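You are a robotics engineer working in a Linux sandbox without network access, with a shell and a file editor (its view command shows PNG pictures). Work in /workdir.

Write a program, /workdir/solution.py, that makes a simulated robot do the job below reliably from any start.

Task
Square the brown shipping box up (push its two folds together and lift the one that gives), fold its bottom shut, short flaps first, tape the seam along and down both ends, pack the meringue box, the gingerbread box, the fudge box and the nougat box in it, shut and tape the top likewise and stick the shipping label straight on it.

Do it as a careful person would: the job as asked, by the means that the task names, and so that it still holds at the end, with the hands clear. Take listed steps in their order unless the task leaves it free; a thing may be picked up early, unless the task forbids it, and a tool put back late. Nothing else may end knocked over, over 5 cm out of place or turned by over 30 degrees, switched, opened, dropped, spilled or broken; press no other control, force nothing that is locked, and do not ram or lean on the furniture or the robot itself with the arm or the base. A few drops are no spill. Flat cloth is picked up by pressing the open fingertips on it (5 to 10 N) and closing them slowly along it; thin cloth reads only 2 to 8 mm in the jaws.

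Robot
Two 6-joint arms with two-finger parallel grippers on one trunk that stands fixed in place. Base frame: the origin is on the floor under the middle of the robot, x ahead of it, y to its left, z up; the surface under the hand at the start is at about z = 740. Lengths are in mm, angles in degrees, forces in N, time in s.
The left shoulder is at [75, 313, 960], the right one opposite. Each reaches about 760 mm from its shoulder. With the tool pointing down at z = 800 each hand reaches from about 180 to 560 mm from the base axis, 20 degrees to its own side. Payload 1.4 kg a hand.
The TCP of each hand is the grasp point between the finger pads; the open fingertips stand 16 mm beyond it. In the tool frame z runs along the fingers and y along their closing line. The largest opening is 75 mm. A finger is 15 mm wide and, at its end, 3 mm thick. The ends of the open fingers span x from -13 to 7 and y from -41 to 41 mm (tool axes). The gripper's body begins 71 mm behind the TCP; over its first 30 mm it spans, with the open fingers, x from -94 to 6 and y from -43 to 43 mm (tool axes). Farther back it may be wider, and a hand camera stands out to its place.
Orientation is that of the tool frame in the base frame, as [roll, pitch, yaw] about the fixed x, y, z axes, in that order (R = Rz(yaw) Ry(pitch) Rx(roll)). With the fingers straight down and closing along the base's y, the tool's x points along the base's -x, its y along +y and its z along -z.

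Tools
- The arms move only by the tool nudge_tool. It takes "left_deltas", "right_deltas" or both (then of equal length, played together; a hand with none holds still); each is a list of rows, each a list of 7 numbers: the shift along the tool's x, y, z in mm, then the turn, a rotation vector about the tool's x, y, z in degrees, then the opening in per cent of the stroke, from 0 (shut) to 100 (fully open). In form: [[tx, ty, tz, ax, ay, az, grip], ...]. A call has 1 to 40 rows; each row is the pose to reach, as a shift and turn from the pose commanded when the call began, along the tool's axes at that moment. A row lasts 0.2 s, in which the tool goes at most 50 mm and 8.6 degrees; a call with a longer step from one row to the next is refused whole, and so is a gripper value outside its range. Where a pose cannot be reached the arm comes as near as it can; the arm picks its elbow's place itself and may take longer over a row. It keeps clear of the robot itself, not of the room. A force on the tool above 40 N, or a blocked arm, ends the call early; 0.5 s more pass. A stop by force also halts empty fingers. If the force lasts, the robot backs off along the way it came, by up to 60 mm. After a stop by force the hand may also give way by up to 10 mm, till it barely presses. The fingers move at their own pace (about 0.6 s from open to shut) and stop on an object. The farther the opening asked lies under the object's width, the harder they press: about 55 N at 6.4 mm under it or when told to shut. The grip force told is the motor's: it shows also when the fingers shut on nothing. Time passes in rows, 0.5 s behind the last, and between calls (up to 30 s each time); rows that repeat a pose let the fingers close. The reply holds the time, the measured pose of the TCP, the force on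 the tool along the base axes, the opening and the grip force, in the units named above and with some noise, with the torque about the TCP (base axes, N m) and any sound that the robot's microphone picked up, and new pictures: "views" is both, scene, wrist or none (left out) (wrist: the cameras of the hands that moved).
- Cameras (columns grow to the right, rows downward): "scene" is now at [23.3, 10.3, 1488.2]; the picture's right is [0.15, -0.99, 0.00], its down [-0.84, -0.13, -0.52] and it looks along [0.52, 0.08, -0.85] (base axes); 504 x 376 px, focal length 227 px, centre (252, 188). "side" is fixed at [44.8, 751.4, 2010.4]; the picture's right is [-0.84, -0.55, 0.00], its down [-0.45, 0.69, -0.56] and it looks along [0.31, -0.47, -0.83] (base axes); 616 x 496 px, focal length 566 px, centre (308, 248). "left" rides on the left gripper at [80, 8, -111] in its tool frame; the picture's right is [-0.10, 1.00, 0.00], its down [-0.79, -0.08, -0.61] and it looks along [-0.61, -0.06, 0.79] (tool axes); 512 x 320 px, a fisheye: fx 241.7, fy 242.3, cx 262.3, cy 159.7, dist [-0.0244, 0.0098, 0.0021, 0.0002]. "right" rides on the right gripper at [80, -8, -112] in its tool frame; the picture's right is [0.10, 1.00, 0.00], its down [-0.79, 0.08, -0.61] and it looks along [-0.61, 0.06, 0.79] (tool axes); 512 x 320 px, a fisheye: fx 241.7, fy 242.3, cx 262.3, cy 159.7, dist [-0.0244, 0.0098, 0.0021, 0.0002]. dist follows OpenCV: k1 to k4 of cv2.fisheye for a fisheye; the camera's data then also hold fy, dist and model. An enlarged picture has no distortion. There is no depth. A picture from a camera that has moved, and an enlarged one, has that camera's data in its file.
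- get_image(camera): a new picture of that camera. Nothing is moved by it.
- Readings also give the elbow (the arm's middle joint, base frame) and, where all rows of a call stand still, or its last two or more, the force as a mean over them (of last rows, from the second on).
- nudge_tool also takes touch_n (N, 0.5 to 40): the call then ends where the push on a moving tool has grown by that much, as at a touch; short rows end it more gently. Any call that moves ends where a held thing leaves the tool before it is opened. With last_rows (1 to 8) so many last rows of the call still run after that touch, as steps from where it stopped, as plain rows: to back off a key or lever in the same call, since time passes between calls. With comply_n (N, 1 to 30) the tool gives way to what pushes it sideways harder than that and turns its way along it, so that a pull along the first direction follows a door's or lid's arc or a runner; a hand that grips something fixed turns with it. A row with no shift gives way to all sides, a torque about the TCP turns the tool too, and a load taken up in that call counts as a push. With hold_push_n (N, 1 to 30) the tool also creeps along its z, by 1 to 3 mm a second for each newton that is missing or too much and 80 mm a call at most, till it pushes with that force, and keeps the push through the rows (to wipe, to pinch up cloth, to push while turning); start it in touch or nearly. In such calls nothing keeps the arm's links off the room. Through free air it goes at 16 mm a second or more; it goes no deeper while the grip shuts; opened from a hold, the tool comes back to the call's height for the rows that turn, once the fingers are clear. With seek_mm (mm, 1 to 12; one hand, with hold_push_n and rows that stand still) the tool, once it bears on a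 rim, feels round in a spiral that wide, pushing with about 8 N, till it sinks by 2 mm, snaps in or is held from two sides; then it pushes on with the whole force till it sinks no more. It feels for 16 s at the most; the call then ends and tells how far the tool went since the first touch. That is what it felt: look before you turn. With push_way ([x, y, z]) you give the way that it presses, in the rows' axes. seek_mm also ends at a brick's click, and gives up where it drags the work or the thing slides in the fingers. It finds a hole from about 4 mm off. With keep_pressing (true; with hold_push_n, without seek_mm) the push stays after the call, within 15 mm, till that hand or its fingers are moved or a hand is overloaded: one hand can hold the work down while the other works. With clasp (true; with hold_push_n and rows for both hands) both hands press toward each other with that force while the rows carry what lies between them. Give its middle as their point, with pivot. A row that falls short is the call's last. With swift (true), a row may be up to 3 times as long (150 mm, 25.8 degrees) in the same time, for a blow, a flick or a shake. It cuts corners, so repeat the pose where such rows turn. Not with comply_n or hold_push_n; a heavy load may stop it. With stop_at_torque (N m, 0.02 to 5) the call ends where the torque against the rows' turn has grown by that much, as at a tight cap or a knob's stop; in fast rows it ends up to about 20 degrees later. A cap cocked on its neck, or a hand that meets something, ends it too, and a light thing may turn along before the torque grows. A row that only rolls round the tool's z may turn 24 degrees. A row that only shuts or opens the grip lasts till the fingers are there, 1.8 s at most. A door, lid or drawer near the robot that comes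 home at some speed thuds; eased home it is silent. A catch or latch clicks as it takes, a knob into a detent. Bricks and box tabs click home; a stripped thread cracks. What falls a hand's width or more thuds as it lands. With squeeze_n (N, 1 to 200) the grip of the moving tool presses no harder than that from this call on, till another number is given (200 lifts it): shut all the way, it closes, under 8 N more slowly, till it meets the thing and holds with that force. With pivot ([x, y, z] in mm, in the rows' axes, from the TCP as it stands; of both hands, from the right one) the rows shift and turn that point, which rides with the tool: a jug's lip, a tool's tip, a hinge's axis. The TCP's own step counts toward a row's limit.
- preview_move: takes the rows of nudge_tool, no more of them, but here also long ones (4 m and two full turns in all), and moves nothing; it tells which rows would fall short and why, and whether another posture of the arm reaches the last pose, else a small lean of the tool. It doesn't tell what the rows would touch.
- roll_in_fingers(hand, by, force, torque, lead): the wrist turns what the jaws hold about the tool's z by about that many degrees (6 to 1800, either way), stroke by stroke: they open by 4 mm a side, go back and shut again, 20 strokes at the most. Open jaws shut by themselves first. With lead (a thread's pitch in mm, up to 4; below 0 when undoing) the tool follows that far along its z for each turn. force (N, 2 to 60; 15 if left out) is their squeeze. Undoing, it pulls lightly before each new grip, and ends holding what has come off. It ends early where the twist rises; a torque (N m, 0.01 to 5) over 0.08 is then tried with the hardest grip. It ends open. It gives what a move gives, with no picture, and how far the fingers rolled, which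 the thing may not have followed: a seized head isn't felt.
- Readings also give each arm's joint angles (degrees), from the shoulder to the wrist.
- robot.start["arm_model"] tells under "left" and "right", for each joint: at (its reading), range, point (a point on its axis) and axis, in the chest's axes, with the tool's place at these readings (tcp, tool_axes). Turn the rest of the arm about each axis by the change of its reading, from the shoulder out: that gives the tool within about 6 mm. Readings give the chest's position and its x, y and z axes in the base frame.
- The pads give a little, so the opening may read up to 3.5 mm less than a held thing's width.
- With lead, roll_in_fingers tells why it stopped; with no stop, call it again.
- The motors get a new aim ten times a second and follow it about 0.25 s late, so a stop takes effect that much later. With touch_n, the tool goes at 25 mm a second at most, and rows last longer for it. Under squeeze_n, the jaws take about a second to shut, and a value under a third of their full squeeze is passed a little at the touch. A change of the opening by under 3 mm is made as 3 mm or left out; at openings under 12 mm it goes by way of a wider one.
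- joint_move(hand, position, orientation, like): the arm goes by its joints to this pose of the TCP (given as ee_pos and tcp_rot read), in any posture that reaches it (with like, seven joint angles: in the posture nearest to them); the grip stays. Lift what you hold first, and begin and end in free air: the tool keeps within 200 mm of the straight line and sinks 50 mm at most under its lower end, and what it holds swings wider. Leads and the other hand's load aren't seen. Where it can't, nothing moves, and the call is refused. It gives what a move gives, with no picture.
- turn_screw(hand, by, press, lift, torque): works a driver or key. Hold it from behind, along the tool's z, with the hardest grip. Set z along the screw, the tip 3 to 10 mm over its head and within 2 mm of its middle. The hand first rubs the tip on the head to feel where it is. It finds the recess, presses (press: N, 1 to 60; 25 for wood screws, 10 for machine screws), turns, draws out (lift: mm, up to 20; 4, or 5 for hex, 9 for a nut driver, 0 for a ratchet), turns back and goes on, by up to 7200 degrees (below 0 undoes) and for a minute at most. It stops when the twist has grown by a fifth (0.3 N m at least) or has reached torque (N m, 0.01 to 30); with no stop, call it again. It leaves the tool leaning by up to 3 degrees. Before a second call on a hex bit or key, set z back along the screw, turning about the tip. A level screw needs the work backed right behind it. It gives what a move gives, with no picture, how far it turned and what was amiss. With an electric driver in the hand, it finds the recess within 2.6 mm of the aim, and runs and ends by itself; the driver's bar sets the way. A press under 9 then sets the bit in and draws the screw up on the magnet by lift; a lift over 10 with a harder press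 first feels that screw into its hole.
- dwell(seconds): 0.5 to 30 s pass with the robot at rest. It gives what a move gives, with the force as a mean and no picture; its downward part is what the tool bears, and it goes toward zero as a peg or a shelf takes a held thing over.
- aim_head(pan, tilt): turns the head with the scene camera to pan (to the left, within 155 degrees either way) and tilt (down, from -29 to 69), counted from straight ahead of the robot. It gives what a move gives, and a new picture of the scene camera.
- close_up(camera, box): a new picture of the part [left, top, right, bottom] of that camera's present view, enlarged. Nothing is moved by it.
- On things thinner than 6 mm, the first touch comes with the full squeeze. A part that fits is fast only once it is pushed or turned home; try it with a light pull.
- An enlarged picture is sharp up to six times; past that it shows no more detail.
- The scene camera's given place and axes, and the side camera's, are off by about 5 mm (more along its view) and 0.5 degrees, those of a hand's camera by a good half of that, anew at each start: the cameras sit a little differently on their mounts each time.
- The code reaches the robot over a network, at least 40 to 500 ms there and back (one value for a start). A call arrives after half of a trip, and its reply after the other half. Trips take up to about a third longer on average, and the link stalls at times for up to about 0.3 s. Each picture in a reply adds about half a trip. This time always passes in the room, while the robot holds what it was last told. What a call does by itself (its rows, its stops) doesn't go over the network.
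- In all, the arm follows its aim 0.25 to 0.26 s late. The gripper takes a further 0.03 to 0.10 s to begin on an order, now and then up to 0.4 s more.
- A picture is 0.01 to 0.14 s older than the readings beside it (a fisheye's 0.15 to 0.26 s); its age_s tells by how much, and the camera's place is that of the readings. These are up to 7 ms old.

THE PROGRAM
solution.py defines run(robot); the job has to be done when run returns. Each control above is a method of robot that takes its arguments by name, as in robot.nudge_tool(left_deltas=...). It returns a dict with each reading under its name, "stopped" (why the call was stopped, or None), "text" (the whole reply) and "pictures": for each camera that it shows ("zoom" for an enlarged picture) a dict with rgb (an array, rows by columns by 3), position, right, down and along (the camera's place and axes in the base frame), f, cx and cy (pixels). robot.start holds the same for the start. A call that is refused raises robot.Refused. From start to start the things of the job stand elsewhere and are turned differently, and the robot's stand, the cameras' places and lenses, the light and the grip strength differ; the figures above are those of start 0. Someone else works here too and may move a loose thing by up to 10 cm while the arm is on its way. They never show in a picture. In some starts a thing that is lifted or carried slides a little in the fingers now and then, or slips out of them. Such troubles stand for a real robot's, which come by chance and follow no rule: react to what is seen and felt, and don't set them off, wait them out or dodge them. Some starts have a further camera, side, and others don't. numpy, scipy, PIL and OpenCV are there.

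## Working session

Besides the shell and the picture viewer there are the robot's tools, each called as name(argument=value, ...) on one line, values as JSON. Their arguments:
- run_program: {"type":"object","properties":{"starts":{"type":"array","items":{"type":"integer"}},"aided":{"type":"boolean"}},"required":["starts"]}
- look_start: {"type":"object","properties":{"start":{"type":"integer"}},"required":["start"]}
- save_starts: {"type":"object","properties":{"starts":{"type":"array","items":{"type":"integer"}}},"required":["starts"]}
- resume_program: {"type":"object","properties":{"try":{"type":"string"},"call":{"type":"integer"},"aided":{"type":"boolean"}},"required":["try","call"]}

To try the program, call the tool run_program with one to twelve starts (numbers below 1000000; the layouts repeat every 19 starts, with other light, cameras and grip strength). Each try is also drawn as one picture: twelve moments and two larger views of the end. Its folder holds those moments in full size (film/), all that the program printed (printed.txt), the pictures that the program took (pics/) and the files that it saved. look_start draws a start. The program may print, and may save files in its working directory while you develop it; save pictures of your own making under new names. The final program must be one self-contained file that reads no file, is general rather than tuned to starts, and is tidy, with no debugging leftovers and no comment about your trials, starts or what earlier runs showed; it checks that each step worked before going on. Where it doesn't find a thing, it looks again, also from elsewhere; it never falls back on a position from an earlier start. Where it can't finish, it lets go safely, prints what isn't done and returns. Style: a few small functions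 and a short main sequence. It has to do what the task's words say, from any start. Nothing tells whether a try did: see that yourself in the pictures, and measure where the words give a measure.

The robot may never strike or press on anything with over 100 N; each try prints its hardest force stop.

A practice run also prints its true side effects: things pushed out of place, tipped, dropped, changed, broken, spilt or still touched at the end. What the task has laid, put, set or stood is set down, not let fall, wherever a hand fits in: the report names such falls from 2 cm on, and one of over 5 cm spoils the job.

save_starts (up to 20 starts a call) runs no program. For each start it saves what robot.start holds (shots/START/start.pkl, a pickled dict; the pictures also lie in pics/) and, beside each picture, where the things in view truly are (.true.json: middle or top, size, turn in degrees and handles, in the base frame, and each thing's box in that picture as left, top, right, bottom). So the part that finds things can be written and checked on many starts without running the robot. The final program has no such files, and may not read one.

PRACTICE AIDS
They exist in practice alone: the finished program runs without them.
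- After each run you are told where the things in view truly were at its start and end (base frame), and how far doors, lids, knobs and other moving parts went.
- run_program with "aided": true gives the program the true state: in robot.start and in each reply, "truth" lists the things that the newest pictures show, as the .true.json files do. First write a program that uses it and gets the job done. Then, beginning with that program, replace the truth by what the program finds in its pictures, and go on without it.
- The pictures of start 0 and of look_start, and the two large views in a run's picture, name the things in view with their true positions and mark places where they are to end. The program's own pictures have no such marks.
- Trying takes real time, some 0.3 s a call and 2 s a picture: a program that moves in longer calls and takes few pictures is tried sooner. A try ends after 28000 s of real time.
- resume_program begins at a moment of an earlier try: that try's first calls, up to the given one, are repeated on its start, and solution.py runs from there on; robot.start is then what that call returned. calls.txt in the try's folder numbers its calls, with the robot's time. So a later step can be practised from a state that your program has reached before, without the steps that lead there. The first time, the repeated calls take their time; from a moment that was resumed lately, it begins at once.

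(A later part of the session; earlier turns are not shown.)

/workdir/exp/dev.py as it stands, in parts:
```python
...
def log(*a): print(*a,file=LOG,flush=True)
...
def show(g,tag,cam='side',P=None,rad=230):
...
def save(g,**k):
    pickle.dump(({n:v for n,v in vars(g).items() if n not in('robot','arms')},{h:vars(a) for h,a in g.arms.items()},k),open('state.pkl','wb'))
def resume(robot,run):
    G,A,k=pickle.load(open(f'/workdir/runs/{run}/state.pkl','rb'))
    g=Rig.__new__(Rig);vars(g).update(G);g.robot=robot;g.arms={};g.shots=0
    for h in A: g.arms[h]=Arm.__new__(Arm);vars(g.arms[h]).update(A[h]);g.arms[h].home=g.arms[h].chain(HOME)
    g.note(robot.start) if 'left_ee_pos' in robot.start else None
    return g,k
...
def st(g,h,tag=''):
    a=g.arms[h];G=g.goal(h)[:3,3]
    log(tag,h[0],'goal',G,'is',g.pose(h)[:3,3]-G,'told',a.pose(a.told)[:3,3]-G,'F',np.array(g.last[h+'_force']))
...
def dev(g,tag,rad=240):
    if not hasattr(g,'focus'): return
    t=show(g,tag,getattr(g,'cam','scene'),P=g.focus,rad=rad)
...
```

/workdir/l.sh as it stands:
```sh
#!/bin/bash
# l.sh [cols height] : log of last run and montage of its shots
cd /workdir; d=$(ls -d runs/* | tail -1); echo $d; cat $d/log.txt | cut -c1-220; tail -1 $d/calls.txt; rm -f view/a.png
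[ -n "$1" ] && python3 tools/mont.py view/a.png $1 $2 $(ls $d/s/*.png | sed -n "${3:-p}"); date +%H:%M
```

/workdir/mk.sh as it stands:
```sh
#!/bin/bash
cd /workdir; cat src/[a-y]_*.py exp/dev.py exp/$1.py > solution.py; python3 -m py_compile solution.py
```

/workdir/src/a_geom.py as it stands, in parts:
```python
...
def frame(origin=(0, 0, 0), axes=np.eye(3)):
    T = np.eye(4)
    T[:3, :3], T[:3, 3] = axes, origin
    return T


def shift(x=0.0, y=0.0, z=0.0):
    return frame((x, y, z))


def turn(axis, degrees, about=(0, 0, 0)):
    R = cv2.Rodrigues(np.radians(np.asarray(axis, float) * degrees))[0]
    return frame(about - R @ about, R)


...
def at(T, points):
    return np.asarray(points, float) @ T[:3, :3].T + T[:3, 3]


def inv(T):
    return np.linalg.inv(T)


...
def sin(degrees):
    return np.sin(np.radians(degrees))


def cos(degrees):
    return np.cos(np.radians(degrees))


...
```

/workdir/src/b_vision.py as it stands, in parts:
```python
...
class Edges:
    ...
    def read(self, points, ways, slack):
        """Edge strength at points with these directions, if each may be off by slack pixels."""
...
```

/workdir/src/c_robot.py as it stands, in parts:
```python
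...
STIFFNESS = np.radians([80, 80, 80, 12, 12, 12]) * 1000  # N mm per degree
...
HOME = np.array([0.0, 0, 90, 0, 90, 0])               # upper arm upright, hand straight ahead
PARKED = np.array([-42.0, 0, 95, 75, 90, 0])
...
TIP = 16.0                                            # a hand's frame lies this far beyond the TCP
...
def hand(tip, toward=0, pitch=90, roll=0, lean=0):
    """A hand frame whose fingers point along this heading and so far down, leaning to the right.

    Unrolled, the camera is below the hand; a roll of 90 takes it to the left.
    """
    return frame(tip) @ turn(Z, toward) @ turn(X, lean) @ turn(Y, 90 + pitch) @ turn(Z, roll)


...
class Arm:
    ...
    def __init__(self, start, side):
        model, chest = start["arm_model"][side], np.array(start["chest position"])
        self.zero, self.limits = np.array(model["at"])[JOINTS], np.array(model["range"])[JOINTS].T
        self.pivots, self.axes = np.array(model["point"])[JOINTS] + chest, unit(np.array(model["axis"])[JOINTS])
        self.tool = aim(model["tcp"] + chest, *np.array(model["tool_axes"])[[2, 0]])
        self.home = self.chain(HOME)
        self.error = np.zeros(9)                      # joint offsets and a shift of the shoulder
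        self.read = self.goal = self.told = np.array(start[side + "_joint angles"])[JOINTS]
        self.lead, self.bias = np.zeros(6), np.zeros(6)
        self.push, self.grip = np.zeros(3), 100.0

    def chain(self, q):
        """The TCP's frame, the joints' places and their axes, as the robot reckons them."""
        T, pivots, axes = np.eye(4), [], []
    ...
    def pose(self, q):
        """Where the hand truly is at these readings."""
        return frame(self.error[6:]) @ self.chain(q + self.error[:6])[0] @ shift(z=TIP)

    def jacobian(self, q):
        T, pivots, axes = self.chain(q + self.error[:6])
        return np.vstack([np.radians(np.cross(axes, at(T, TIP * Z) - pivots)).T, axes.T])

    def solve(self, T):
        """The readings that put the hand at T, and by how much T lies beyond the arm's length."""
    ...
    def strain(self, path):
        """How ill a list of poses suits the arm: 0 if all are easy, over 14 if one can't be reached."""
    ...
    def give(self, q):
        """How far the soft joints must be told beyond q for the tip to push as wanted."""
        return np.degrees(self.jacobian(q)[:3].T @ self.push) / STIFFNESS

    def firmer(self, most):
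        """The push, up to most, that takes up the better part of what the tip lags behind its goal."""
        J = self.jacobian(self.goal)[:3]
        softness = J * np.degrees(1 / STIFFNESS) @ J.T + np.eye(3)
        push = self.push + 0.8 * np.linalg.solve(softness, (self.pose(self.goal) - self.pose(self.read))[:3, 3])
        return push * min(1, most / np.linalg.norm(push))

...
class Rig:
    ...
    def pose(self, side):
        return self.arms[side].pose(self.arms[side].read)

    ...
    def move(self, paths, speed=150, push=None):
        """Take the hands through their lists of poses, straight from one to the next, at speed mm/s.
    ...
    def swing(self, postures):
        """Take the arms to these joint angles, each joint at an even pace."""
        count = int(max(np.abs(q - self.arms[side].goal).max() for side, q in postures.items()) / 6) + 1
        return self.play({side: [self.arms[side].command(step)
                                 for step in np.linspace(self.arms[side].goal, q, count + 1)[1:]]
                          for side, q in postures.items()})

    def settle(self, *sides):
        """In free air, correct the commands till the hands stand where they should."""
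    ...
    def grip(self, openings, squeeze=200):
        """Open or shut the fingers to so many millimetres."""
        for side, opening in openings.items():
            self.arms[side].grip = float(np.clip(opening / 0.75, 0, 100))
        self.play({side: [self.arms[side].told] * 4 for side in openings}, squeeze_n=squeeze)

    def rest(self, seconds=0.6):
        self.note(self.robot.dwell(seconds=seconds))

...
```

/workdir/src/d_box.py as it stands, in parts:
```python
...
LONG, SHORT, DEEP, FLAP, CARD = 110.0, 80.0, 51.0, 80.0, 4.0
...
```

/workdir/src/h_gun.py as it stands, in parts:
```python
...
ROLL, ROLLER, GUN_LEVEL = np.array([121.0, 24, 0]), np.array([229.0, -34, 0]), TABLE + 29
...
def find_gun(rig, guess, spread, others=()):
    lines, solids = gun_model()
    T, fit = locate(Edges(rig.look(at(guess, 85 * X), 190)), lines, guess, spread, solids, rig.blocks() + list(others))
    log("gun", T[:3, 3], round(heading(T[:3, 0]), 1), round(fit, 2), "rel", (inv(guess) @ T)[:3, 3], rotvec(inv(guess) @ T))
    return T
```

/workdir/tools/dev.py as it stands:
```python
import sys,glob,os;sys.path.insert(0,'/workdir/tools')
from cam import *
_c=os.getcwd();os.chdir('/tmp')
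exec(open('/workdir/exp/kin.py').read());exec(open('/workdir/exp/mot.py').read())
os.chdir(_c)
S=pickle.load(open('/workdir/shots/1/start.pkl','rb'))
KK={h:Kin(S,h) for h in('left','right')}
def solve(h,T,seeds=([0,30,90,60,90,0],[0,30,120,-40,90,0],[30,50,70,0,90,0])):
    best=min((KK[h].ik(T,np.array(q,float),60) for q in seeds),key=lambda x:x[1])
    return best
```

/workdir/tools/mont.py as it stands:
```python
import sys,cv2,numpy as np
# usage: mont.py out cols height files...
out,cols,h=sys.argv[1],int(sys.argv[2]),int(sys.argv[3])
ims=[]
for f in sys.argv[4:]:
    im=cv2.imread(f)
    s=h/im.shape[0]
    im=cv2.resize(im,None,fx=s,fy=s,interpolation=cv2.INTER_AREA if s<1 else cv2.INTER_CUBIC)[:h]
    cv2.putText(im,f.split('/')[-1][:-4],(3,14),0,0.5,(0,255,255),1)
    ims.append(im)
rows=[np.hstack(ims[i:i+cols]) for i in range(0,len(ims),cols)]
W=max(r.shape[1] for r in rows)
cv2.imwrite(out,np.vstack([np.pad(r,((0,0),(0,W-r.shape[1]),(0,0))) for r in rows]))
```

```bash
cd /workdir && ./l.sh 4 300 | sed 's/| in .*| tips/tips/'
```

```text
runs/054_start1
gun [ 386.1 -220.2  769. ] -2.0 0.78 rel [ 1.1 -0.2  0. ] [ 0.  0. -2.]
over | bbf=44 bw=91 fbf=45 lbf=87 rbf=87 rw=89 tips [ 255.8  474.2 1002.5] [ 424.1 -220.6  803.6]
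      {'centre': [486.0, -204.0, 769.0], 'yaw': -2.0, 'tilt': 0, 'foot_top_z': [740.0, 798.0], 'handles': [[392.0, -218.0, 769.0]]} Fr [-4.0, -2.6, 1.4] 50.1
grip | bbf=44 bw=91 fbf=45 lbf=87 rbf=87 rw=89 tips [ 255.9  474.7 1002.9] [ 423.6 -222.   757.5]
      {'centre': [487.0, -202.0, 769.0], 'yaw': -3.0, 'tilt': 0, 'foot_top_z': [740.0, 798.0], 'handles': [[393.0, -214.0, 769.0]]} Fr [-6.3, -2.8, 0.8] 21.8
 r goal [ 424.1 -221.5  759. ] is [-0.5 -0.5 -1.5] told [ 0.7 -0.3 -3.7] F [-6.3 -2.8  0.8]
lift | bbf=44 bw=91 fbf=45 lbf=87 rbf=87 rw=89 tips [ 255.8  475.3 1003.8] [ 410.2 -225.8  777.5]
      {'centre': [472.0, -205.0, 784.0], 'yaw': -2.0, 'tilt': 4, 'foot_top_z': [744.0, 825.0], 'handles': [[378.0, -219.0, 791.0]]} Fr [-0.6, -0.9, -8.8] 21.8
 r goal [ 424.1 -221.5  789. ] is [-13.9  -4.3 -11.5] told [14.1  2.7 17.1] F [-0.6 -0.9 -8.8]
gun [ 372.5 -220.8  794.7] -1.9 0.77 rel [-0.8  3.3  5. ] [-2.1  0.7  0. ]
lift | bbf=44 bw=91 fbf=45 lbf=87 rbf=87 rw=89 tips [ 255.8  475.2 1004.2] [ 411.1 -224.9  808.5]
      {'centre': [473.0, -204.0, 816.0], 'yaw': -2.0, 'tilt': 4, 'foot_top_z': [776.0, 856.0], 'handles': [[379.0, -218.0, 822.0]]} Fr [0.3, -0.9, -7.3] 21.8
 r goal [ 424.1 -221.5  819. ] is [-13.   -3.4 -10.5] told [12.9  2.4 17.6] F [ 0.3 -0.9 -7.3]
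gun [ 371.1 -219.1  830.9] -2.2 0.82 rel [-3.3  4.1 10.1] [-3.6  1.1 -0.4]
lift | bbf=44 bw=91 fbf=45 lbf=87 rbf=87 rw=89 tips [ 255.8  475.1 1004.7] [ 411.5 -224.8  803.3]
      {'centre': [474.0, -204.0, 812.0], 'yaw': -2.0, 'tilt': 3, 'foot_top_z': [774.0, 850.0], 'handles': [[380.0, -218.0, 817.0]]} Fr [-0.6, -0.3, -0.7] 21.8
 r goal [ 424.1 -221.5  809. ] is [-12.6  -3.3  -5.7] told [ 5.1  0.6 -1.8] F [-0.6 -0.3 -0.7]
gun [ 373.  -219.6  822.2] -1.9 0.79 rel [-1.5  3.7  7.3] [-3.1  0.3 -0.2]
carried | bbf=44 fbf=45 lbf=87 lw=89 rbf=87 rw=89 tips [ 255.8  475.7 1005.1] [ 286.4 -183.6  809.3]
      {'centre': [346.0, -201.0, 816.0], 'yaw': -46.0, 'tilt': 4, 'foot_top_z': [775.0, 856.0], 'handles': [[268.0, -146.0, 822.0]]} Fr [7.1, 2.0, -5.8] 21.8
 r goal [ 295.2 -185.   814. ] is [-8.7  1.4 -4.8] told [ 0.3 -1.3  5.2] F [ 7.1  2.  -5.8]
down | fbf=45 lbf=87 lw=89 rbf=87 rw=89 tips [ 255.7  475.7 1005.5] [ 295.5 -189.5  759.1]
      {'centre': [355.0, -207.0, 769.0], 'yaw': -46.0, 'tilt': 0, 'foot_top_z': [740.0, 798.0], 'handles': [[278.0, -151.0, 769.0]]} Fr [-1.1, -2.0, 8.0] 21.8
 r goal [ 295.2 -185.   757. ] is [ 0.3 -4.5  2.1] told [-3.3 -2.5 -7. ] F [-1.1 -2.   8. ]
gun [ 271.4 -159.7  769. ] -46.1 0.86 rel [3.3 0.5 0. ] [ 0.   0.  -0.1]
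free |  tips [ 255.8  476.2 1006. ] [ 251.6 -499.3 1002.7]
      {'centre': [355.0, -207.0, 769.0], 'yaw': -46.0, 'tilt': 0, 'foot_top_z': [740.0, 798.0], 'handles': [[278.0, -151.0, 769.0]]} Fr [0.3, 1.1, -4.6] 49.8
(array([  35.2,   21.5,  132.9,   28.1,   96.2, -101.5]), 0) (array([  35.2,    7.6,  124.9,   50.1,   96.2, -101.5]), 0)
over | bbf=44 fbf=45 lbf=87 lw=89 rbf=87 rw=89 tips [ 255.4  475.8 1006.4] [ 303.1 -191.4  805. ]
      {'centre': [355.0, -207.0, 769.0], 'yaw': -46.0, 'tilt': 0, 'foot_top_z': [740.0, 798.0], 'handles': [[278.0, -151.0, 769.0]]} Fr [-0.8, -2.2, -3.4] 49.8
grip | fbf=45 lbf=87 lw=89 rbf=87 rw=89 tips [ 255.7  476.  1006.8] [ 301.2 -192.9  759.6]
      {'centre': [357.0, -205.0, 769.0], 'yaw': -46.0, 'tilt': 0, 'foot_top_z': [740.0, 799.0], 'handles': [[279.0, -150.0, 769.0]]} Fr [-0.3, -0.5, 0.2] 21.8
lift | bbf=44 fbf=45 lbf=87 lw=89 rbf=87 rw=89 tips [ 255.7  476.  1006.8] [ 298.6 -191.3  806.2]
      {'centre': [354.0, -204.0, 814.0], 'yaw': -46.0, 'tilt': 1, 'foot_top_z': [782.0, 847.0], 'handles': [[276.0, -150.0, 816.0]]} Fr [0.7, -0.1, -9.0] 21.8
 r goal [ 302.7 -192.1  809. ] is [-4.1  0.8 -2.8] told [12.9  5.1 14.8] F [ 0.7 -0.1 -9. ]
gun [ 277.  -163.2  810.6] -46.3 0.86 rel [ 9.7  4.1 -6.1] [  6.  -11.9  -0.2]
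342 645.8 s close_up
09:50
```

View /workdir/view/a.png

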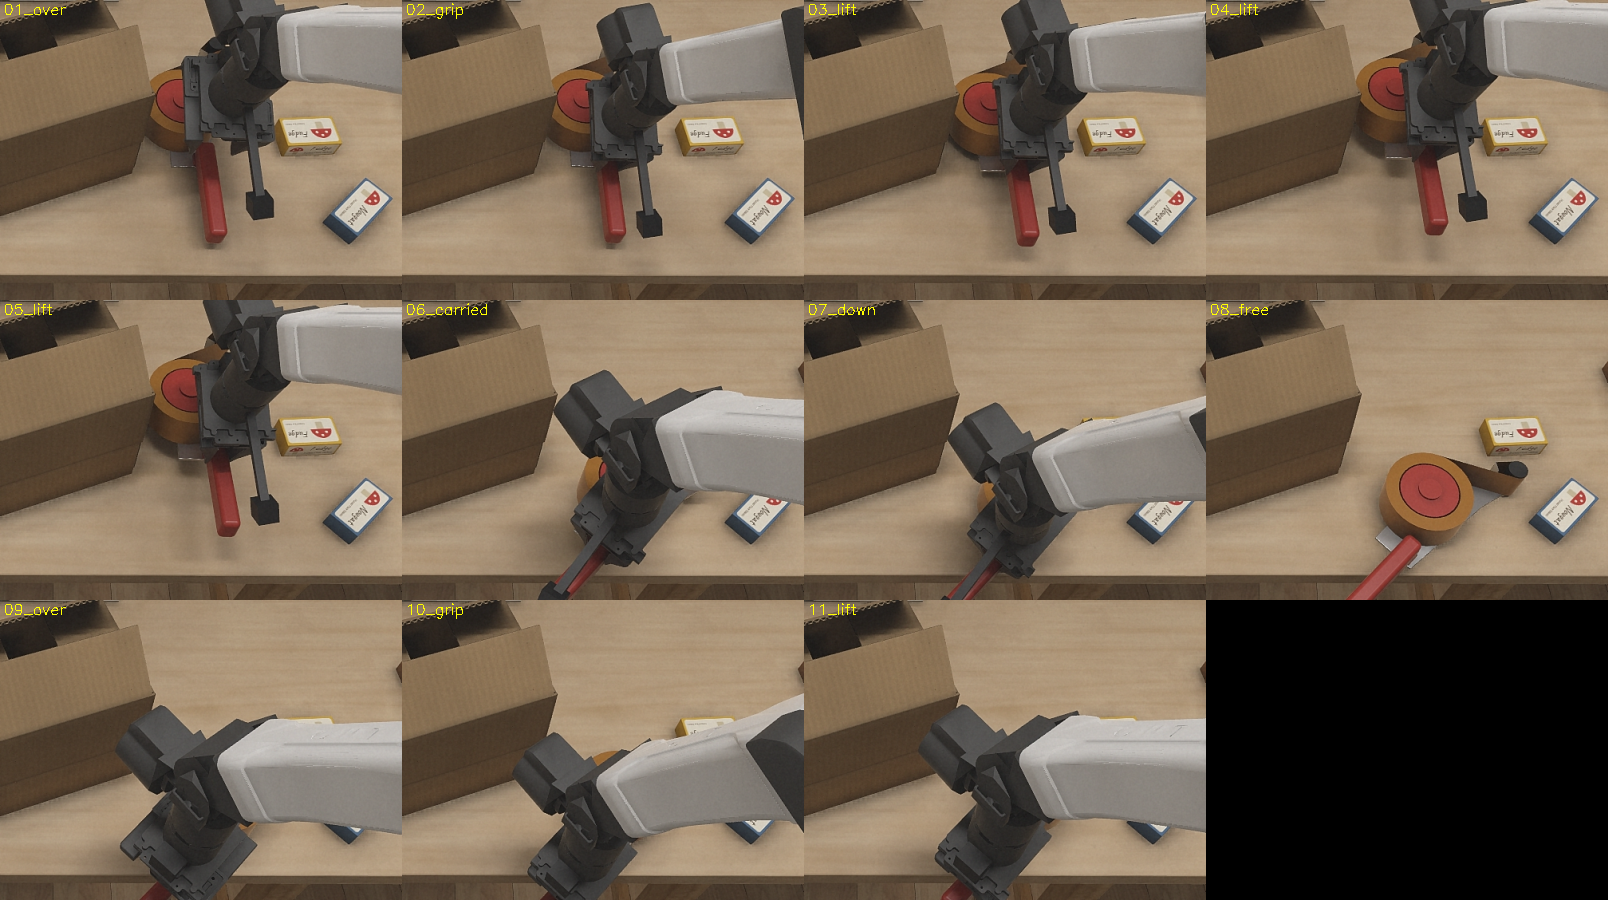

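```bash
cd /workdir
python3 - <<'E'
s=open('/workdir/src/c_robot.py').read()
s=s.replace("""        self.push, self.grip = np.zeros(3), 100.0
""","""        self.push, self.grip = np.zeros(3), 100.0
        self.point = np.zeros(3)                      # where in the hand's frame the push is exerted
        self.load = (np.zeros(3), 0.0)                # the middle and the weight of what it holds
""")
s=s.replace('''    def jacobian(self, q):
        T, pivots, axes = self.chain(q + self.error[:6])
        return np.vstack([np.radians(np.cross(axes, at(T, TIP * Z) - pivots)).T, axes.T])
''','''    def jacobian(self, q, point):
        """How far a point of the hand moves for a degree of each joint."""
        T, pivots, axes = self.chain(q + self.error[:6])
        return np.radians(np.cross(axes, at(T, TIP * Z + point) - pivots)).T
''')
s=s.replace('''        """How far the soft joints must be told beyond q for the tip to push as wanted."""
        return np.degrees(self.jacobian(q)[:3].T @ self.push) / STIFFNESS
''','''        """How far the soft joints must be told beyond q to bear the load and push as wanted."""
        middle, weight = self.load
        return np.degrees(self.push @ self.jacobian(q, self.point) + weight * self.jacobian(q, middle)[2]) / STIFFNESS
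''')
s=s.replace('''        J = self.jacobian(self.goal)[:3]
''','''        J = self.jacobian(self.goal, self.point)
''').replace("(self.pose(self.goal) - self.pose(self.read))[:3, 3])","at(self.pose(self.goal) - self.pose(self.read), self.point))")
open('/workdir/src/c_robot.py','w').write(s)
s=open('/workdir/exp/dev.py').read()
s=s.replace("g.arms[h].home=g.arms[h].chain(HOME)","g.arms[h].home=g.arms[h].chain(HOME);vars(g.arms[h]).setdefault('point',np.zeros(3));vars(g.arms[h]).setdefault('load',(np.zeros(3),0.))")
open('/workdir/exp/dev.py','w').write(s)
E
cat > exp/e27.py <<'E'
def gun_at(S,s,z,e): return S@frame((s,0,z),np.array([[-cos(e),0,-sin(e)],[-sin(e),0,cos(e)],[0,1,0]]).T)@frame(-ROLLER)
def two(g,tag,P=None):
    P=g.focus if P is None else P
    show(g,tag,'scene',P=P,rad=170);show(g,tag+'S','side',P=P,rad=200)
def run(robot):
    g,k=resume(robot,'054_start1');g.focus=np.array([470,-30,930.]);g.cam='scene'
    seat,B=k['seat'],k['B'];a=g.arms['right']
    a.load=(at(inv(B),(100,8,0)),4.5);a.point=at(inv(B),ROLLER)
    S=seat@shift(z=DEEP+CARD)@turn(Z,90)
    KEY=[(-165,40,97),(-150,-55,97),(-126,-55,97),(-126,12,97),(-60,12,70),(122,12,35),(126,-55,35),(126,-55,55)]
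    for key in KEY: log(key,a.solve(gun_at(S,*key)@B),a.strain(gun_at(S,*key)@B))
    g.move({'right':shift(z=200)@k['P']@B},push={'right':np.zeros(3)})
    g.move({'right':gun_at(S,-200,60,97)@B},speed=100);g.settle('right');g.rest();two(g,'ready')
    log('told-read',a.told-a.read,'give',a.give(a.goal),'bias',a.bias,'lead',a.lead)
    T=find_gun(g,g.pose('right')@inv(B),(8,8,8,5,5,5))
    H=seat@hand((0,72,DEEP+CARD),-90,45)
    g.grip({'left':66})
    g.move({'left':[shift(z=130)@H,shift(z=75)@H]});g.settle('left')
    g.move({'left':shift(z=45)@H},speed=40)
    g.move({'left':shift(z=20)@H},speed=40,push={'left':-10*Z});dev(g,'half')
    g.arms['left'].grip=60
    g.move({'left':H},speed=30,push={'left':-15*Z});g.rest(5);st(g,'left');two(g,'shut')
    g.move({'right':gun_at(S,-150,-55,97)@B},speed=60);g.settle('right');two(g,'by',at(S,(-130,0,-20)))
    T=find_gun(g,g.pose('right')@inv(B),(8,8,8,5,5,5))
    save(g,seat=seat,B=B,P=k['P'],home=k['home'],S=S,H=H)
E
./mk.sh e27
```

```text
(no output)
```

resume_program(try="054_start1", call=342, aided=true)

```text
start 1: the program ran to its end; ended at 698 s after 29 calls; force stops 0; side effects: order back bottom is still touched; order front bottom is still touched; order gun is still touched; order gun does not stay where it was left; picture: runs/055_start1/film.png
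truly, at the start (base frame, mm): meringue box middle [409.0, 337.0, 761.0], turned -169.0 degrees; brown shipping box inside top [433.0, 180.0, 823.0], turned -90.0 degrees; gingerbread box middle [401.0, 509.0, 757.0], turned -46.0 degrees; fudge box middle [491.0, -370.0, 755.0], turned 93.0 degrees; nougat box middle [379.0, -408.0, 754.0], turned 130.0 degrees; shipping label middle [583.0, 400.0, 815.0], turned -90.0 degrees; short toadstool stem middle [448.0, -570.0, 777.0], turned -90.0 degrees; tall toadstool stem middle [498.0, -620.0, 788.0], turned -90.0 degrees; chocolate fir middle [548.0, -570.0, 795.0], turned -90.0 degrees; red tape gun middle [486.0, -204.0, 769.0], turned -2.0 degrees; short toadstool stem middle [448.0, -670.0, 777.0], turned -90.0 degrees; chocolate fir middle [548.0, -620.0, 795.0], turned -90.0 degrees; cake pillar middle [598.0, -570.0, 801.0], turned -90.0 degrees; drying block middle [523.0, -645.0, 754.0], turned -90.0 degrees; chocolate fir middle [548.0, -670.0, 795.0], turned -90.0 degrees; cake pillar middle [598.0, -620.0, 801.0], turned -90.0 degrees
truly, at the end (base frame, mm): brown shipping box middle [406.0, -23.0, 871.0], turned -70.0 degrees; meringue box middle [409.0, 338.0, 761.0], turned -168.0 degrees; brown shipping box inside top [483.0, 5.0, 916.0], turned -70.0 degrees; gingerbread box middle [401.0, 509.0, 757.0], turned -46.0 degrees; fudge box middle [491.0, -370.0, 755.0], turned 93.0 degrees; nougat box middle [379.0, -408.0, 754.0], turned 130.0 degrees; shipping label middle [583.0, 400.0, 815.0], turned -90.0 degrees; brown shipping box left bottom flap middle [459.0, 71.0, 918.0], turned to 90.0 degrees (shut 90.0, open 0.0); brown shipping box left wall middle [446.0, 109.0, 871.0], turned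 to 89.4 degrees (shut 90.0, open 0.0); red tape gun middle [548.0, -201.0, 1006.0], turned 112.0 degrees; brown shipping box front bottom flap middle [445.0, -9.0, 922.0], turned to 90.3 degrees (shut 90.0, open 0.0); brown shipping box back bottom flap middle [523.0, 17.0, 922.0], turned to 90.3 degrees (shut 90.0, open 0.0); brown shipping box back wall middle [561.0, 31.0, 871.0], turned to 90.6 degrees (shut 90.0, open 0.0); brown shipping box left top flap middle [446.0, 109.0, 784.0], turned to 0.0 degrees (shut 90.0, open 0.0); brown shipping box right bottom flap middle [508.0, -63.0, 918.0], turned to 90.0 degrees (shut 90.0, open 0.0); brown shipping box front top flap middle [406.0, -23.0, 780.0], turned to -1.1 degrees (shut 90.0, open 0.0)
truly, parts that move: brown shipping box right top flap turns from 90 (shut) to 0 (open) degrees: 0.4 at the start, 0.4 to 0.4 on the way, 0.4 at the end; brown shipping box right wall turns from 90 (shut) to 0 (open) degrees: 89.2 at the start, 89.2 to 89.2 on the way, 89.2 at the end; brown shipping box right bottom flap turns from 90 (shut) to 0 (open) degrees: 87.4 at the start, 87.4 to 90 on the way, 90 at the end; brown shipping box front top flap turns from 90 (shut) to 0 (open) degrees: 0.4 at the start, -1.1 to 0.5 on the way, -1.1 at the end; brown shipping box front bottom flap turns from 90 (shut) to 0 (open) degrees: 44.7 at the start, 44.7 to 90.3 on the way, 90.3 at the end; brown shipping box back top flap turns from 90 (shut) to 0 (open) degrees: 0.6 at the start, 0.6 to 0.6 on the way, 0.6 at the end; brown shipping box back wall turns from 90 (shut) to 0 (open) degrees: 90.8 at the start, 90.6 to 90.8 on the way, 90.6 at the end; brown shipping box back bottom flap turns from 90 (shut) to 0 (open) degrees: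 43.9 at the start, 43.9 to 90.3 on the way, 90.3 at the end
```

```bash
cd /workdir && ./l.sh 4 340 
```

```text
runs/055_start1
(-165, 40, 97) (array([  6.7,   0.9, 106. ,  -8.5,  78.5,   3.7]), 0) 0
(-150, -55, 97) (array([  9.1,   5.6, 123.4, -30.7,  80.9,   4. ]), 0) 0
(-126, -55, 97) (array([ 13. ,   4.9, 124.2, -30.8,  84.8,   4.3]), 0) 0
(-126, 12, 97) (array([ 13. ,   0.3, 113.1, -15. ,  84.8,   4.3]), 0) 0
(-60, 12, 70) (array([ 41.9,   6.1, 106.1, -13.7, 115.8, -20.1]), 0) 0
(122, 12, 35) (array([ 72. ,  58.1,  42.4,  -1.9, 148.3, -52.8]), 0) 0
(126, -55, 35) (array([ 72.2,  61. ,  52.2, -14.5, 148.5, -52.8]), 0) 0
(126, -55, 55) (array([ 67.7,  43. ,  73. , -16.1, 142.7, -32.1]), 0) 0
ready | bbf=44 bw=91 fbf=45 lbf=87 lw=89 rbf=87 rw=89 | in None None | box [404.0, -23.0, 871.0] 90 | tips [ 255.7  476.  1007.3] [ 559.9 -239.6 1165.8]
      {'centre': [564.0, -249.0, 1124.0], 'yaw': 106.0, 'tilt': 90, 'foot_top_z': [964.0, 1284.0], 'handles': [[562.0, -243.0, 1219.0]]} Fr [-3.1, 0.0, -2.9] 21.8
readyS | bbf=44 bw=91 fbf=45 lbf=87 lw=89 rbf=87 rw=89 | in None None | box [404.0, -23.0, 871.0] 90 | tips [ 255.7  476.  1007.3] [ 559.9 -239.6 1165.8]
      {'centre': [564.0, -249.0, 1124.0], 'yaw': 106.0, 'tilt': 90, 'foot_top_z': [964.0, 1284.0], 'handles': [[562.0, -243.0, 1219.0]]} Fr [-3.1, 0.0, -2.9] 21.8
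told-read [-0.  -0.4 -0.9 -4.7 -0.8 -0.9] give [ 0.  -1.6 -1.6 -5.  -0.1  0.1] bias [ 0.3  0.4 -0.3 -0.9  0.2 -0.4] lead [-0.3  0.9  0.9  0.9 -0.9 -0.7]
gun [ 546.2 -247.7 1209.7] 102.1 0.72 rel [ 0.9 -1.9  5.4] [0.3 0.5 0.1]
half | bbf=76 bw=91 fbf=71 lbf=89 lw=89 rbf=89 | in [481.0, 4.0, 916.0] -70.0 | box [404.0, -24.0, 871.0] 90 | tips [437.1  70.1 938.8] [ 560.1 -239.9 1164. ]
      {'centre': [564.0, -248.0, 1122.0], 'yaw': 109.0, 'tilt': 90, 'foot_top_z': [962.0, 1281.0], 'handles': [[562.0, -242.0, 1217.0]]} Fr [-1.6, 0.7, -3.2] 21.8
 l goal [446.   68.7 926. ] is [-9.7  0.5 -4. ] told [-50.2  27.9 -70.6] F [-0.1  2.2 18.1]
shut | bbf=90 bw=91 fbf=90 ftf=-1 lbf=90 lw=89 rbf=90 | in [483.0, 5.0, 916.0] -70.0 | box [406.0, -23.0, 871.0] 90 | tips [436.4  69.2 922. ] [ 560.2 -239.9 1161.9]
      {'centre': [564.0, -249.0, 1121.0], 'yaw': 110.0, 'tilt': 90, 'foot_top_z': [961.0, 1280.0], 'handles': [[562.0, -242.0, 1216.0]]} Fr [-0.8, 1.0, -2.6] 21.8
shutS | bbf=90 bw=91 fbf=90 ftf=-1 lbf=90 lw=89 rbf=90 | in [483.0, 5.0, 916.0] -70.0 | box [406.0, -23.0, 871.0] 90 | tips [436.4  69.2 922. ] [ 560.2 -239.9 1161.9]
      {'centre': [564.0, -249.0, 1121.0], 'yaw': 110.0, 'tilt': 90, 'foot_top_z': [961.0, 1280.0], 'handles': [[562.0, -242.0, 1216.0]]} Fr [-0.8, 1.0, -2.6] 21.8
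by | bbf=90 bw=91 fbf=90 ftf=-1 lbf=90 lw=89 rbf=90 | in [483.0, 5.0, 916.0] -70.0 | box [406.0, -23.0, 871.0] 90 | tips [436.6  69.1 921.8] [ 542.8 -191.2 1047.9]
      {'centre': [548.0, -201.0, 1006.0], 'yaw': 111.0, 'tilt': 90, 'foot_top_z': [846.0, 1166.0], 'handles': [[546.0, -195.0, 1101.0]]} Fr [-0.2, -1.1, -1.3] 21.8
byS | bbf=90 bw=91 fbf=90 ftf=-1 lbf=90 lw=89 rbf=90 | in [483.0, 5.0, 916.0] -70.0 | box [406.0, -23.0, 871.0] 90 | tips [436.6  69.1 921.8] [ 542.8 -191.2 1047.9]
      {'centre': [548.0, -201.0, 1006.0], 'yaw': 111.0, 'tilt': 90, 'foot_top_z': [846.0, 1166.0], 'handles': [[546.0, -195.0, 1101.0]]} Fr [-0.2, -1.1, -1.3] 21.8
gun [ 543.2 -203.9 1083.2] 121.9 0.77 rel [ 8.5  7.8 -6.2] [ 0.5 -1.6 -0.7]
371 697.3 s close_up
09:54
```

View /workdir/view/a.png

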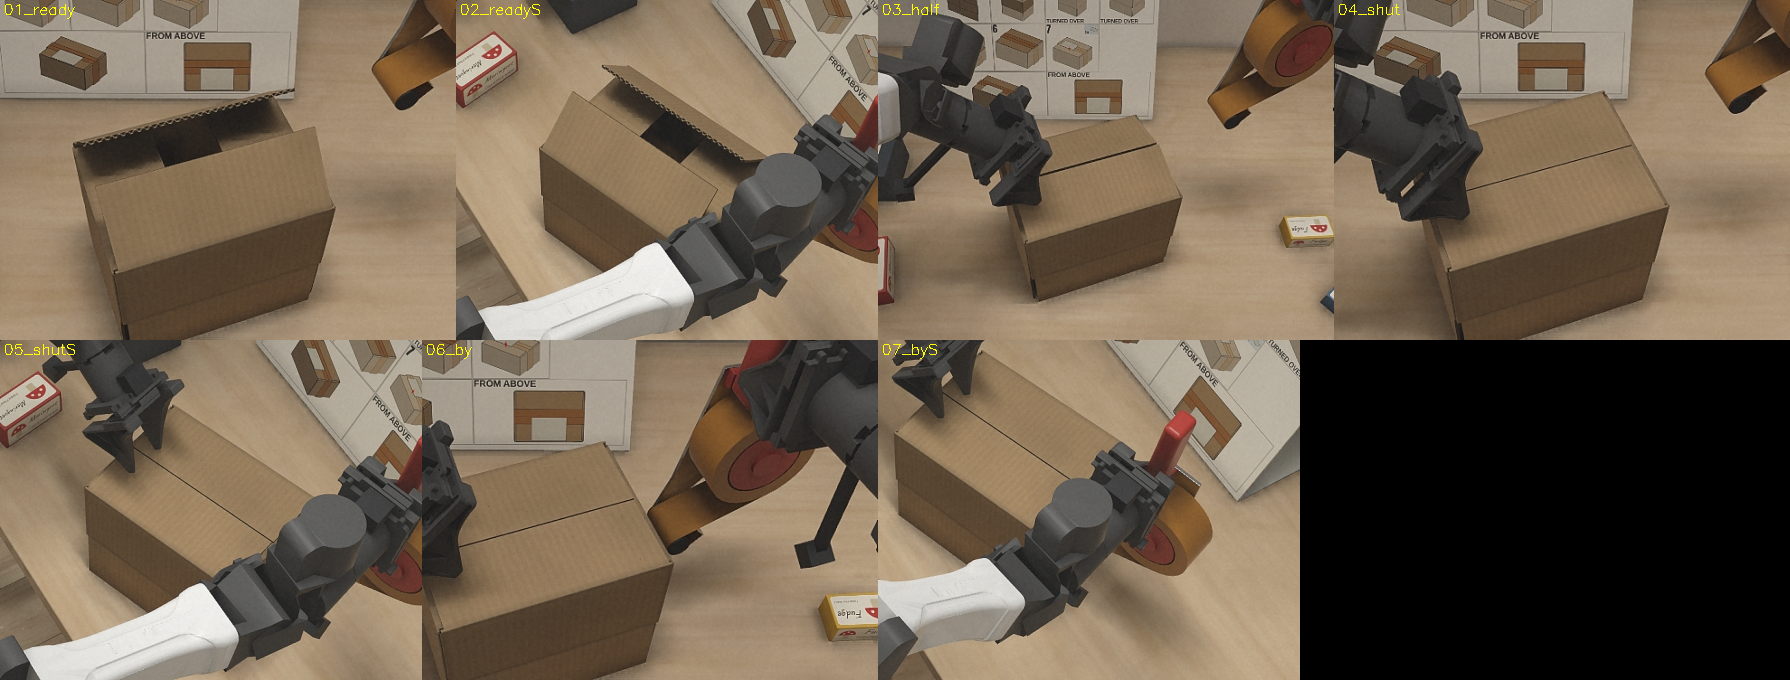

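```bash
cd /workdir && cat > exp/e28.py <<'E'
def gun_at(S,s,z,e): return S@frame((s,0,z),np.array([[-cos(e),0,-sin(e)],[-sin(e),0,cos(e)],[0,1,0]]).T)@frame(-ROLLER)
def run(robot):
    g,k=resume(robot,'055_start1');g.focus=np.array([470,-30,930.]);g.cam='scene'
    seat,B,S,H=k['seat'],k['B'],k['S'],k['H'];a=g.arms['right']
    def go(s,z,e,fs,fz,speed=40,cam='scene'):
        g.move({'right':gun_at(S,s,z,e)@B},speed=speed,push={'right':S[:3,:3]@(fs,0,fz)})
        show(g,'s%d_z%d_e%d'%(s,z,e),cam,P=at(S,(s*.6,0,0)),rad=150)
        log('   roller',at(inv(S)@g.pose('right'),a.point),'F',S[:3,:3].T@g.last['right_force'])
    g.watch=None
    go(-126,-55,97,0,0);go(-126,-55,97,4,0)
    go(-126,-25,97,4,1);go(-126,0,97,4,2)
    go(-122,9,95,3,-1);go(-112,12,92,2,-4)
    go(-70,12,80,2,-6);go(-20,12,72,2,-6,cam='side')
    g.move({'left':[H,shift(z=25)@H@shift(z=-30)]},speed=40,push={'left':np.zeros(3)});g.swing({'left':PARKED});dev(g,'leftoff')
    go(40,12,55,2,-7);go(100,12,38,2,-7,cam='side')
    save(g,**k)
E
./mk.sh e28
```

```text
(no output)
```

resume_program(try="055_start1", call=371, aided=true)

```text
start 1: the program ran to its end; ended at 736 s after 23 calls; force stops 0; side effects: order gun is still touched; picture: runs/056_start1/film.png
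truly, at the start (base frame, mm): meringue box middle [409.0, 337.0, 761.0], turned -169.0 degrees; brown shipping box inside top [433.0, 180.0, 823.0], turned -90.0 degrees; gingerbread box middle [401.0, 509.0, 757.0], turned -46.0 degrees; fudge box middle [491.0, -370.0, 755.0], turned 93.0 degrees; nougat box middle [379.0, -408.0, 754.0], turned 130.0 degrees; shipping label middle [583.0, 400.0, 815.0], turned -90.0 degrees; short toadstool stem middle [448.0, -570.0, 777.0], turned -90.0 degrees; tall toadstool stem middle [498.0, -620.0, 788.0], turned -90.0 degrees; chocolate fir middle [548.0, -570.0, 795.0], turned -90.0 degrees; red tape gun middle [486.0, -204.0, 769.0], turned -2.0 degrees; short toadstool stem middle [448.0, -670.0, 777.0], turned -90.0 degrees; chocolate fir middle [548.0, -620.0, 795.0], turned -90.0 degrees; cake pillar middle [598.0, -570.0, 801.0], turned -90.0 degrees; drying block middle [523.0, -645.0, 754.0], turned -90.0 degrees; chocolate fir middle [548.0, -670.0, 795.0], turned -90.0 degrees; cake pillar middle [598.0, -620.0, 801.0], turned -90.0 degrees
truly, at the end (base frame, mm): brown shipping box middle [406.0, -25.0, 871.0], turned -70.0 degrees; meringue box middle [409.0, 338.0, 761.0], turned -168.0 degrees; brown shipping box inside top [483.0, 3.0, 916.0], turned -70.0 degrees; gingerbread box middle [401.0, 509.0, 757.0], turned -46.0 degrees; fudge box middle [491.0, -370.0, 755.0], turned 93.0 degrees; nougat box middle [379.0, -408.0, 754.0], turned 130.0 degrees; shipping label middle [583.0, 400.0, 815.0], turned -90.0 degrees; red tape gun middle [416.0, 195.0, 1021.0], turned -70.0 degrees; brown shipping box left bottom flap middle [459.0, 69.0, 918.0], turned to 90.0 degrees (shut 90.0, open 0.0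); brown shipping box left wall middle [446.0, 107.0, 871.0], turned to 89.4 degrees (shut 90.0, open 0.0); brown shipping box front bottom flap middle [444.0, -11.0, 922.0], turned to 90.3 degrees (shut 90.0, open 0.0); brown shipping box back bottom flap middle [522.0, 15.0, 922.0], turned to 90.2 degrees (shut 90.0, open 0.0); brown shipping box left top flap middle [446.0, 107.0, 784.0], turned to 0.0 degrees (shut 90.0, open 0.0); brown shipping box back wall middle [561.0, 29.0, 871.0], turned to 90.6 degrees (shut 90.0, open 0.0); brown shipping box right bottom flap middle [508.0, -65.0, 918.0], turned to 90.0 degrees (shut 90.0, open 0.0); brown shipping box front top flap middle [406.0, -25.0, 780.0], turned to -0.5 degrees (shut 90.0, open 0.0)
truly, parts that move: brown shipping box front top flap turns from 90 (shut) to 0 (open) degrees: 0.4 at the start, -1.4 to 0.5 on the way, -0.5 at the end; brown shipping box right top flap turns from 90 (shut) to 0 (open) degrees: 0.4 at the start, 0.4 to 0.4 on the way, 0.4 at the end; brown shipping box right wall turns from 90 (shut) to 0 (open) degrees: 89.2 at the start, 89.2 to 89.4 on the way, 89.4 at the end; brown shipping box front bottom flap turns from 90 (shut) to 0 (open) degrees: 44.7 at the start, 44.7 to 90.3 on the way, 90.3 at the end; brown shipping box right bottom flap turns from 90 (shut) to 0 (open) degrees: 87.4 at the start, 87.4 to 90 on the way, 90 at the end; brown shipping box left bottom flap turns from 90 (shut) to 0 (open) degrees: 87.4 at the start, 87.4 to 90 on the way, 90 at the end; brown shipping box left top flap turns from 90 (shut) to 0 (open) degrees: 0 at the start, 0 to 0 on the way, 0 at the end; brown shipping box left wall turns from 90 (shut) to 0 (open) degrees: 89.2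 at the start, 89.2 to 89.4 on the way, 89.4 at the end
```

```bash
cd /workdir && ./l.sh 4 340 | sed 's/| tips.*//'
```

```text
runs/056_start1
s-126_z-55_e97 | bbf=90 bw=91 fbf=90 lbf=90 lw=89 rbf=90 rw=89 | in [483.0, 5.0, 916.0] -70.0 | box [406.0, -23.0, 871.0] 90 
   roller [-125.2    0.1  -58.8] F [-1.7 -8.6 -3.7]
s-126_z-55_e97 | bbf=90 bw=91 fbf=90 lbf=90 lw=89 rbf=90 rw=89 | in [483.0, 5.0, 916.0] -70.0 | box [406.0, -23.0, 871.0] 90 
   roller [-122.3    1.5  -60. ] F [-6.4 -8.4 -2. ]
s-126_z-25_e97 | bbf=90 bw=91 fbf=90 ftf=-1 lbf=90 lw=89 rbf=90 | in [483.0, 5.0, 916.0] -70.0 | box [406.0, -23.0, 871.0] 90 
   roller [-122.6   -3.9  -25.8] F [ -6.1   0.1 -10.5]
s-126_z0_e97 | bbf=90 bw=91 fbf=90 ftf=-1 lbf=90 lw=89 rbf=90 | in [484.0, 5.0, 916.0] -70.0 | box [407.0, -23.0, 871.0] 90 
   roller [-90.   -6.3  18.3] F [-0.6  0.9 -8.9]
s-122_z9_e95 | bbf=90 bw=91 fbf=90 ftf=-1 lbf=90 lw=89 rbf=90 | in [484.0, 5.0, 916.0] -70.0 | box [407.0, -23.0, 871.0] 90 
   roller [-86.8   3.8   7.9] F [-2.   0.7 -9.4]
s-112_z12_e92 | bbf=90 bw=91 fbf=90 ftf=-1 lbf=90 lw=89 rbf=90 | in [484.0, 5.0, 916.0] -70.0 | box [407.0, -23.0, 871.0] 90 
   roller [-86.6   4.    6.5] F [-2.5 -1.6 -5.4]
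s-70_z12_e80 | bbf=90 bw=91 fbf=90 ftf=-1 lbf=90 lw=89 rbf=90 | in [484.0, 5.0, 916.0] -70.0 | box [407.0, -23.0, 871.0] 90 
   roller [-51.9   1.9   5. ] F [-4.4  6.7 -2.4]
s-20_z12_e72 | bbf=90 btf=2 bw=91 fbf=90 ftf=-1 lbf=90 lw=89 rbf=90 | in None None | box [407.0, -23.0, 871.0] 90 
   roller [-3.8  2.1  5.8] F [-5.7  7.  -1.3]
leftoff | bbf=90 bw=91 fbf=90 ftf=-1 lbf=90 lw=89 rbf=90 rw=89 | in [484.0, 5.0, 916.0] -70.0 | box [407.0, -23.0, 871.0] 90 
s40_z12_e55 | bbf=90 bw=91 fbf=90 lbf=90 lw=89 rbf=90 rw=89 | in [483.0, 4.0, 916.0] -70.0 | box [406.0, -23.0, 871.0] 90 
   roller [59.8 -2.1  5.5] F [-7.9  6.3 -0.2]
s100_z12_e38 | bbf=90 bw=91 fbf=90 lbf=90 lw=89 rbf=90 | in [483.0, 3.0, 916.0] -70.0 | box [406.0, -25.0, 871.0] 90 
   roller [125.9   6.3 -39.4] F [-14.5   9.1  -6.2]
394 735.9 s close_up
09:56
```

View /workdir/view/a.png

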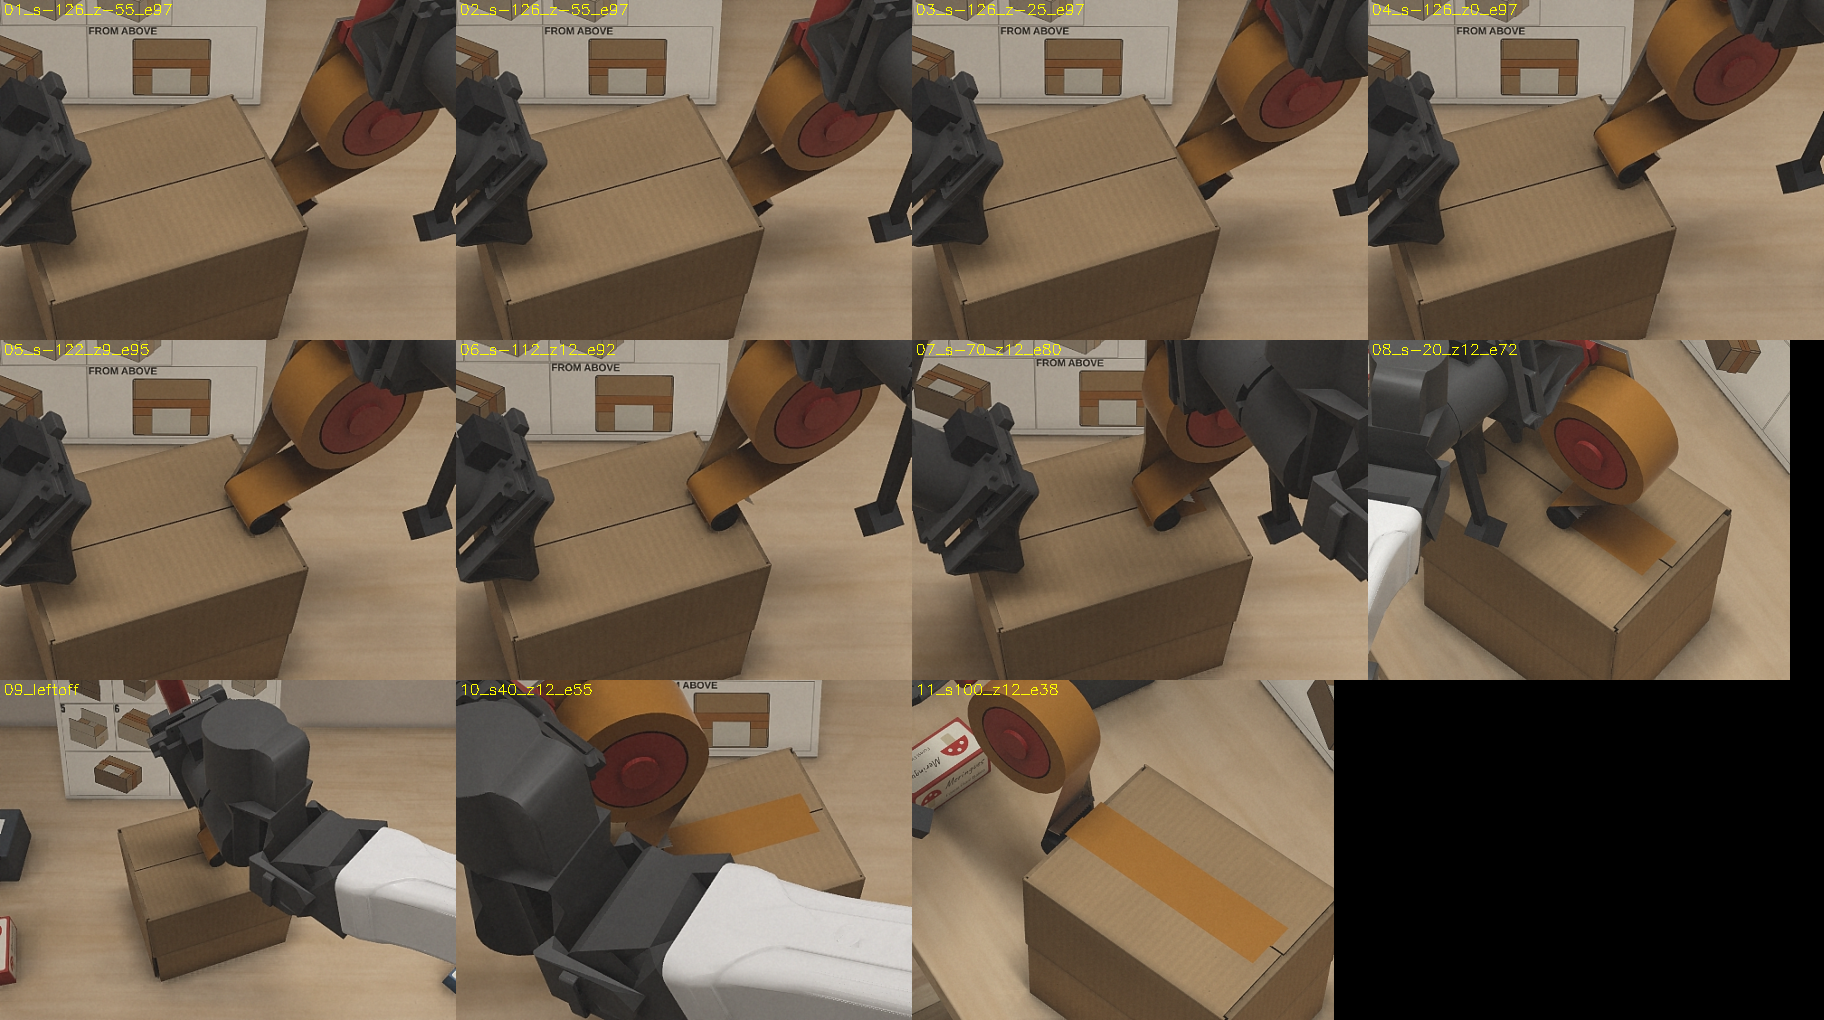

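```bash
cd /workdir
cat > exp/e29.py <<'E'
def gun_at(S,s,z,e): return S@frame((s,0,z),np.array([[-cos(e),0,-sin(e)],[-sin(e),0,cos(e)],[0,1,0]]).T)@frame(-ROLLER)
def run(robot):
    g,k=resume(robot,'056_start1');g.focus=np.array([470,-30,930.]);g.cam='scene'
    seat,B,S,H=k['seat'],k['B'],k['S'],k['H'];a=g.arms['right']
    def go(s,z,e,fs,fz,speed=40,cam='side'):
        g.move({'right':gun_at(S,s,z,e)@B},speed=speed,push={'right':S[:3,:3]@(fs,0,fz)})
        show(g,'s%d_z%d_e%d'%(s,z,e),cam,P=at(S,(100,0,0)),rad=130)
        log('   roller',at(inv(S)@g.pose('right'),a.point),'F',S[:3,:3].T@g.last['right_force'],[l for l in g.last['text'].splitlines() if 'ound' in l or 'hear' in l])
    g.watch=None
    go(126,-55,35,0,0);go(122,-55,45,0,0);go(122,-55,55,0,0);go(122,-55,65,0,0);go(130,-60,75,0,0);go(170,-40,75,0,0);go(200,30,75,0,0)
    g.move({'right':gun_at(S,-60,130,80)@B},speed=100);show(g,'end','scene',P=at(S,(60,0,-20)),rad=130);show(g,'end','side',P=at(S,(60,0,-20)),rad=150)
    save(g,**k)
E
./mk.sh e29
```

```text
(no output)
```

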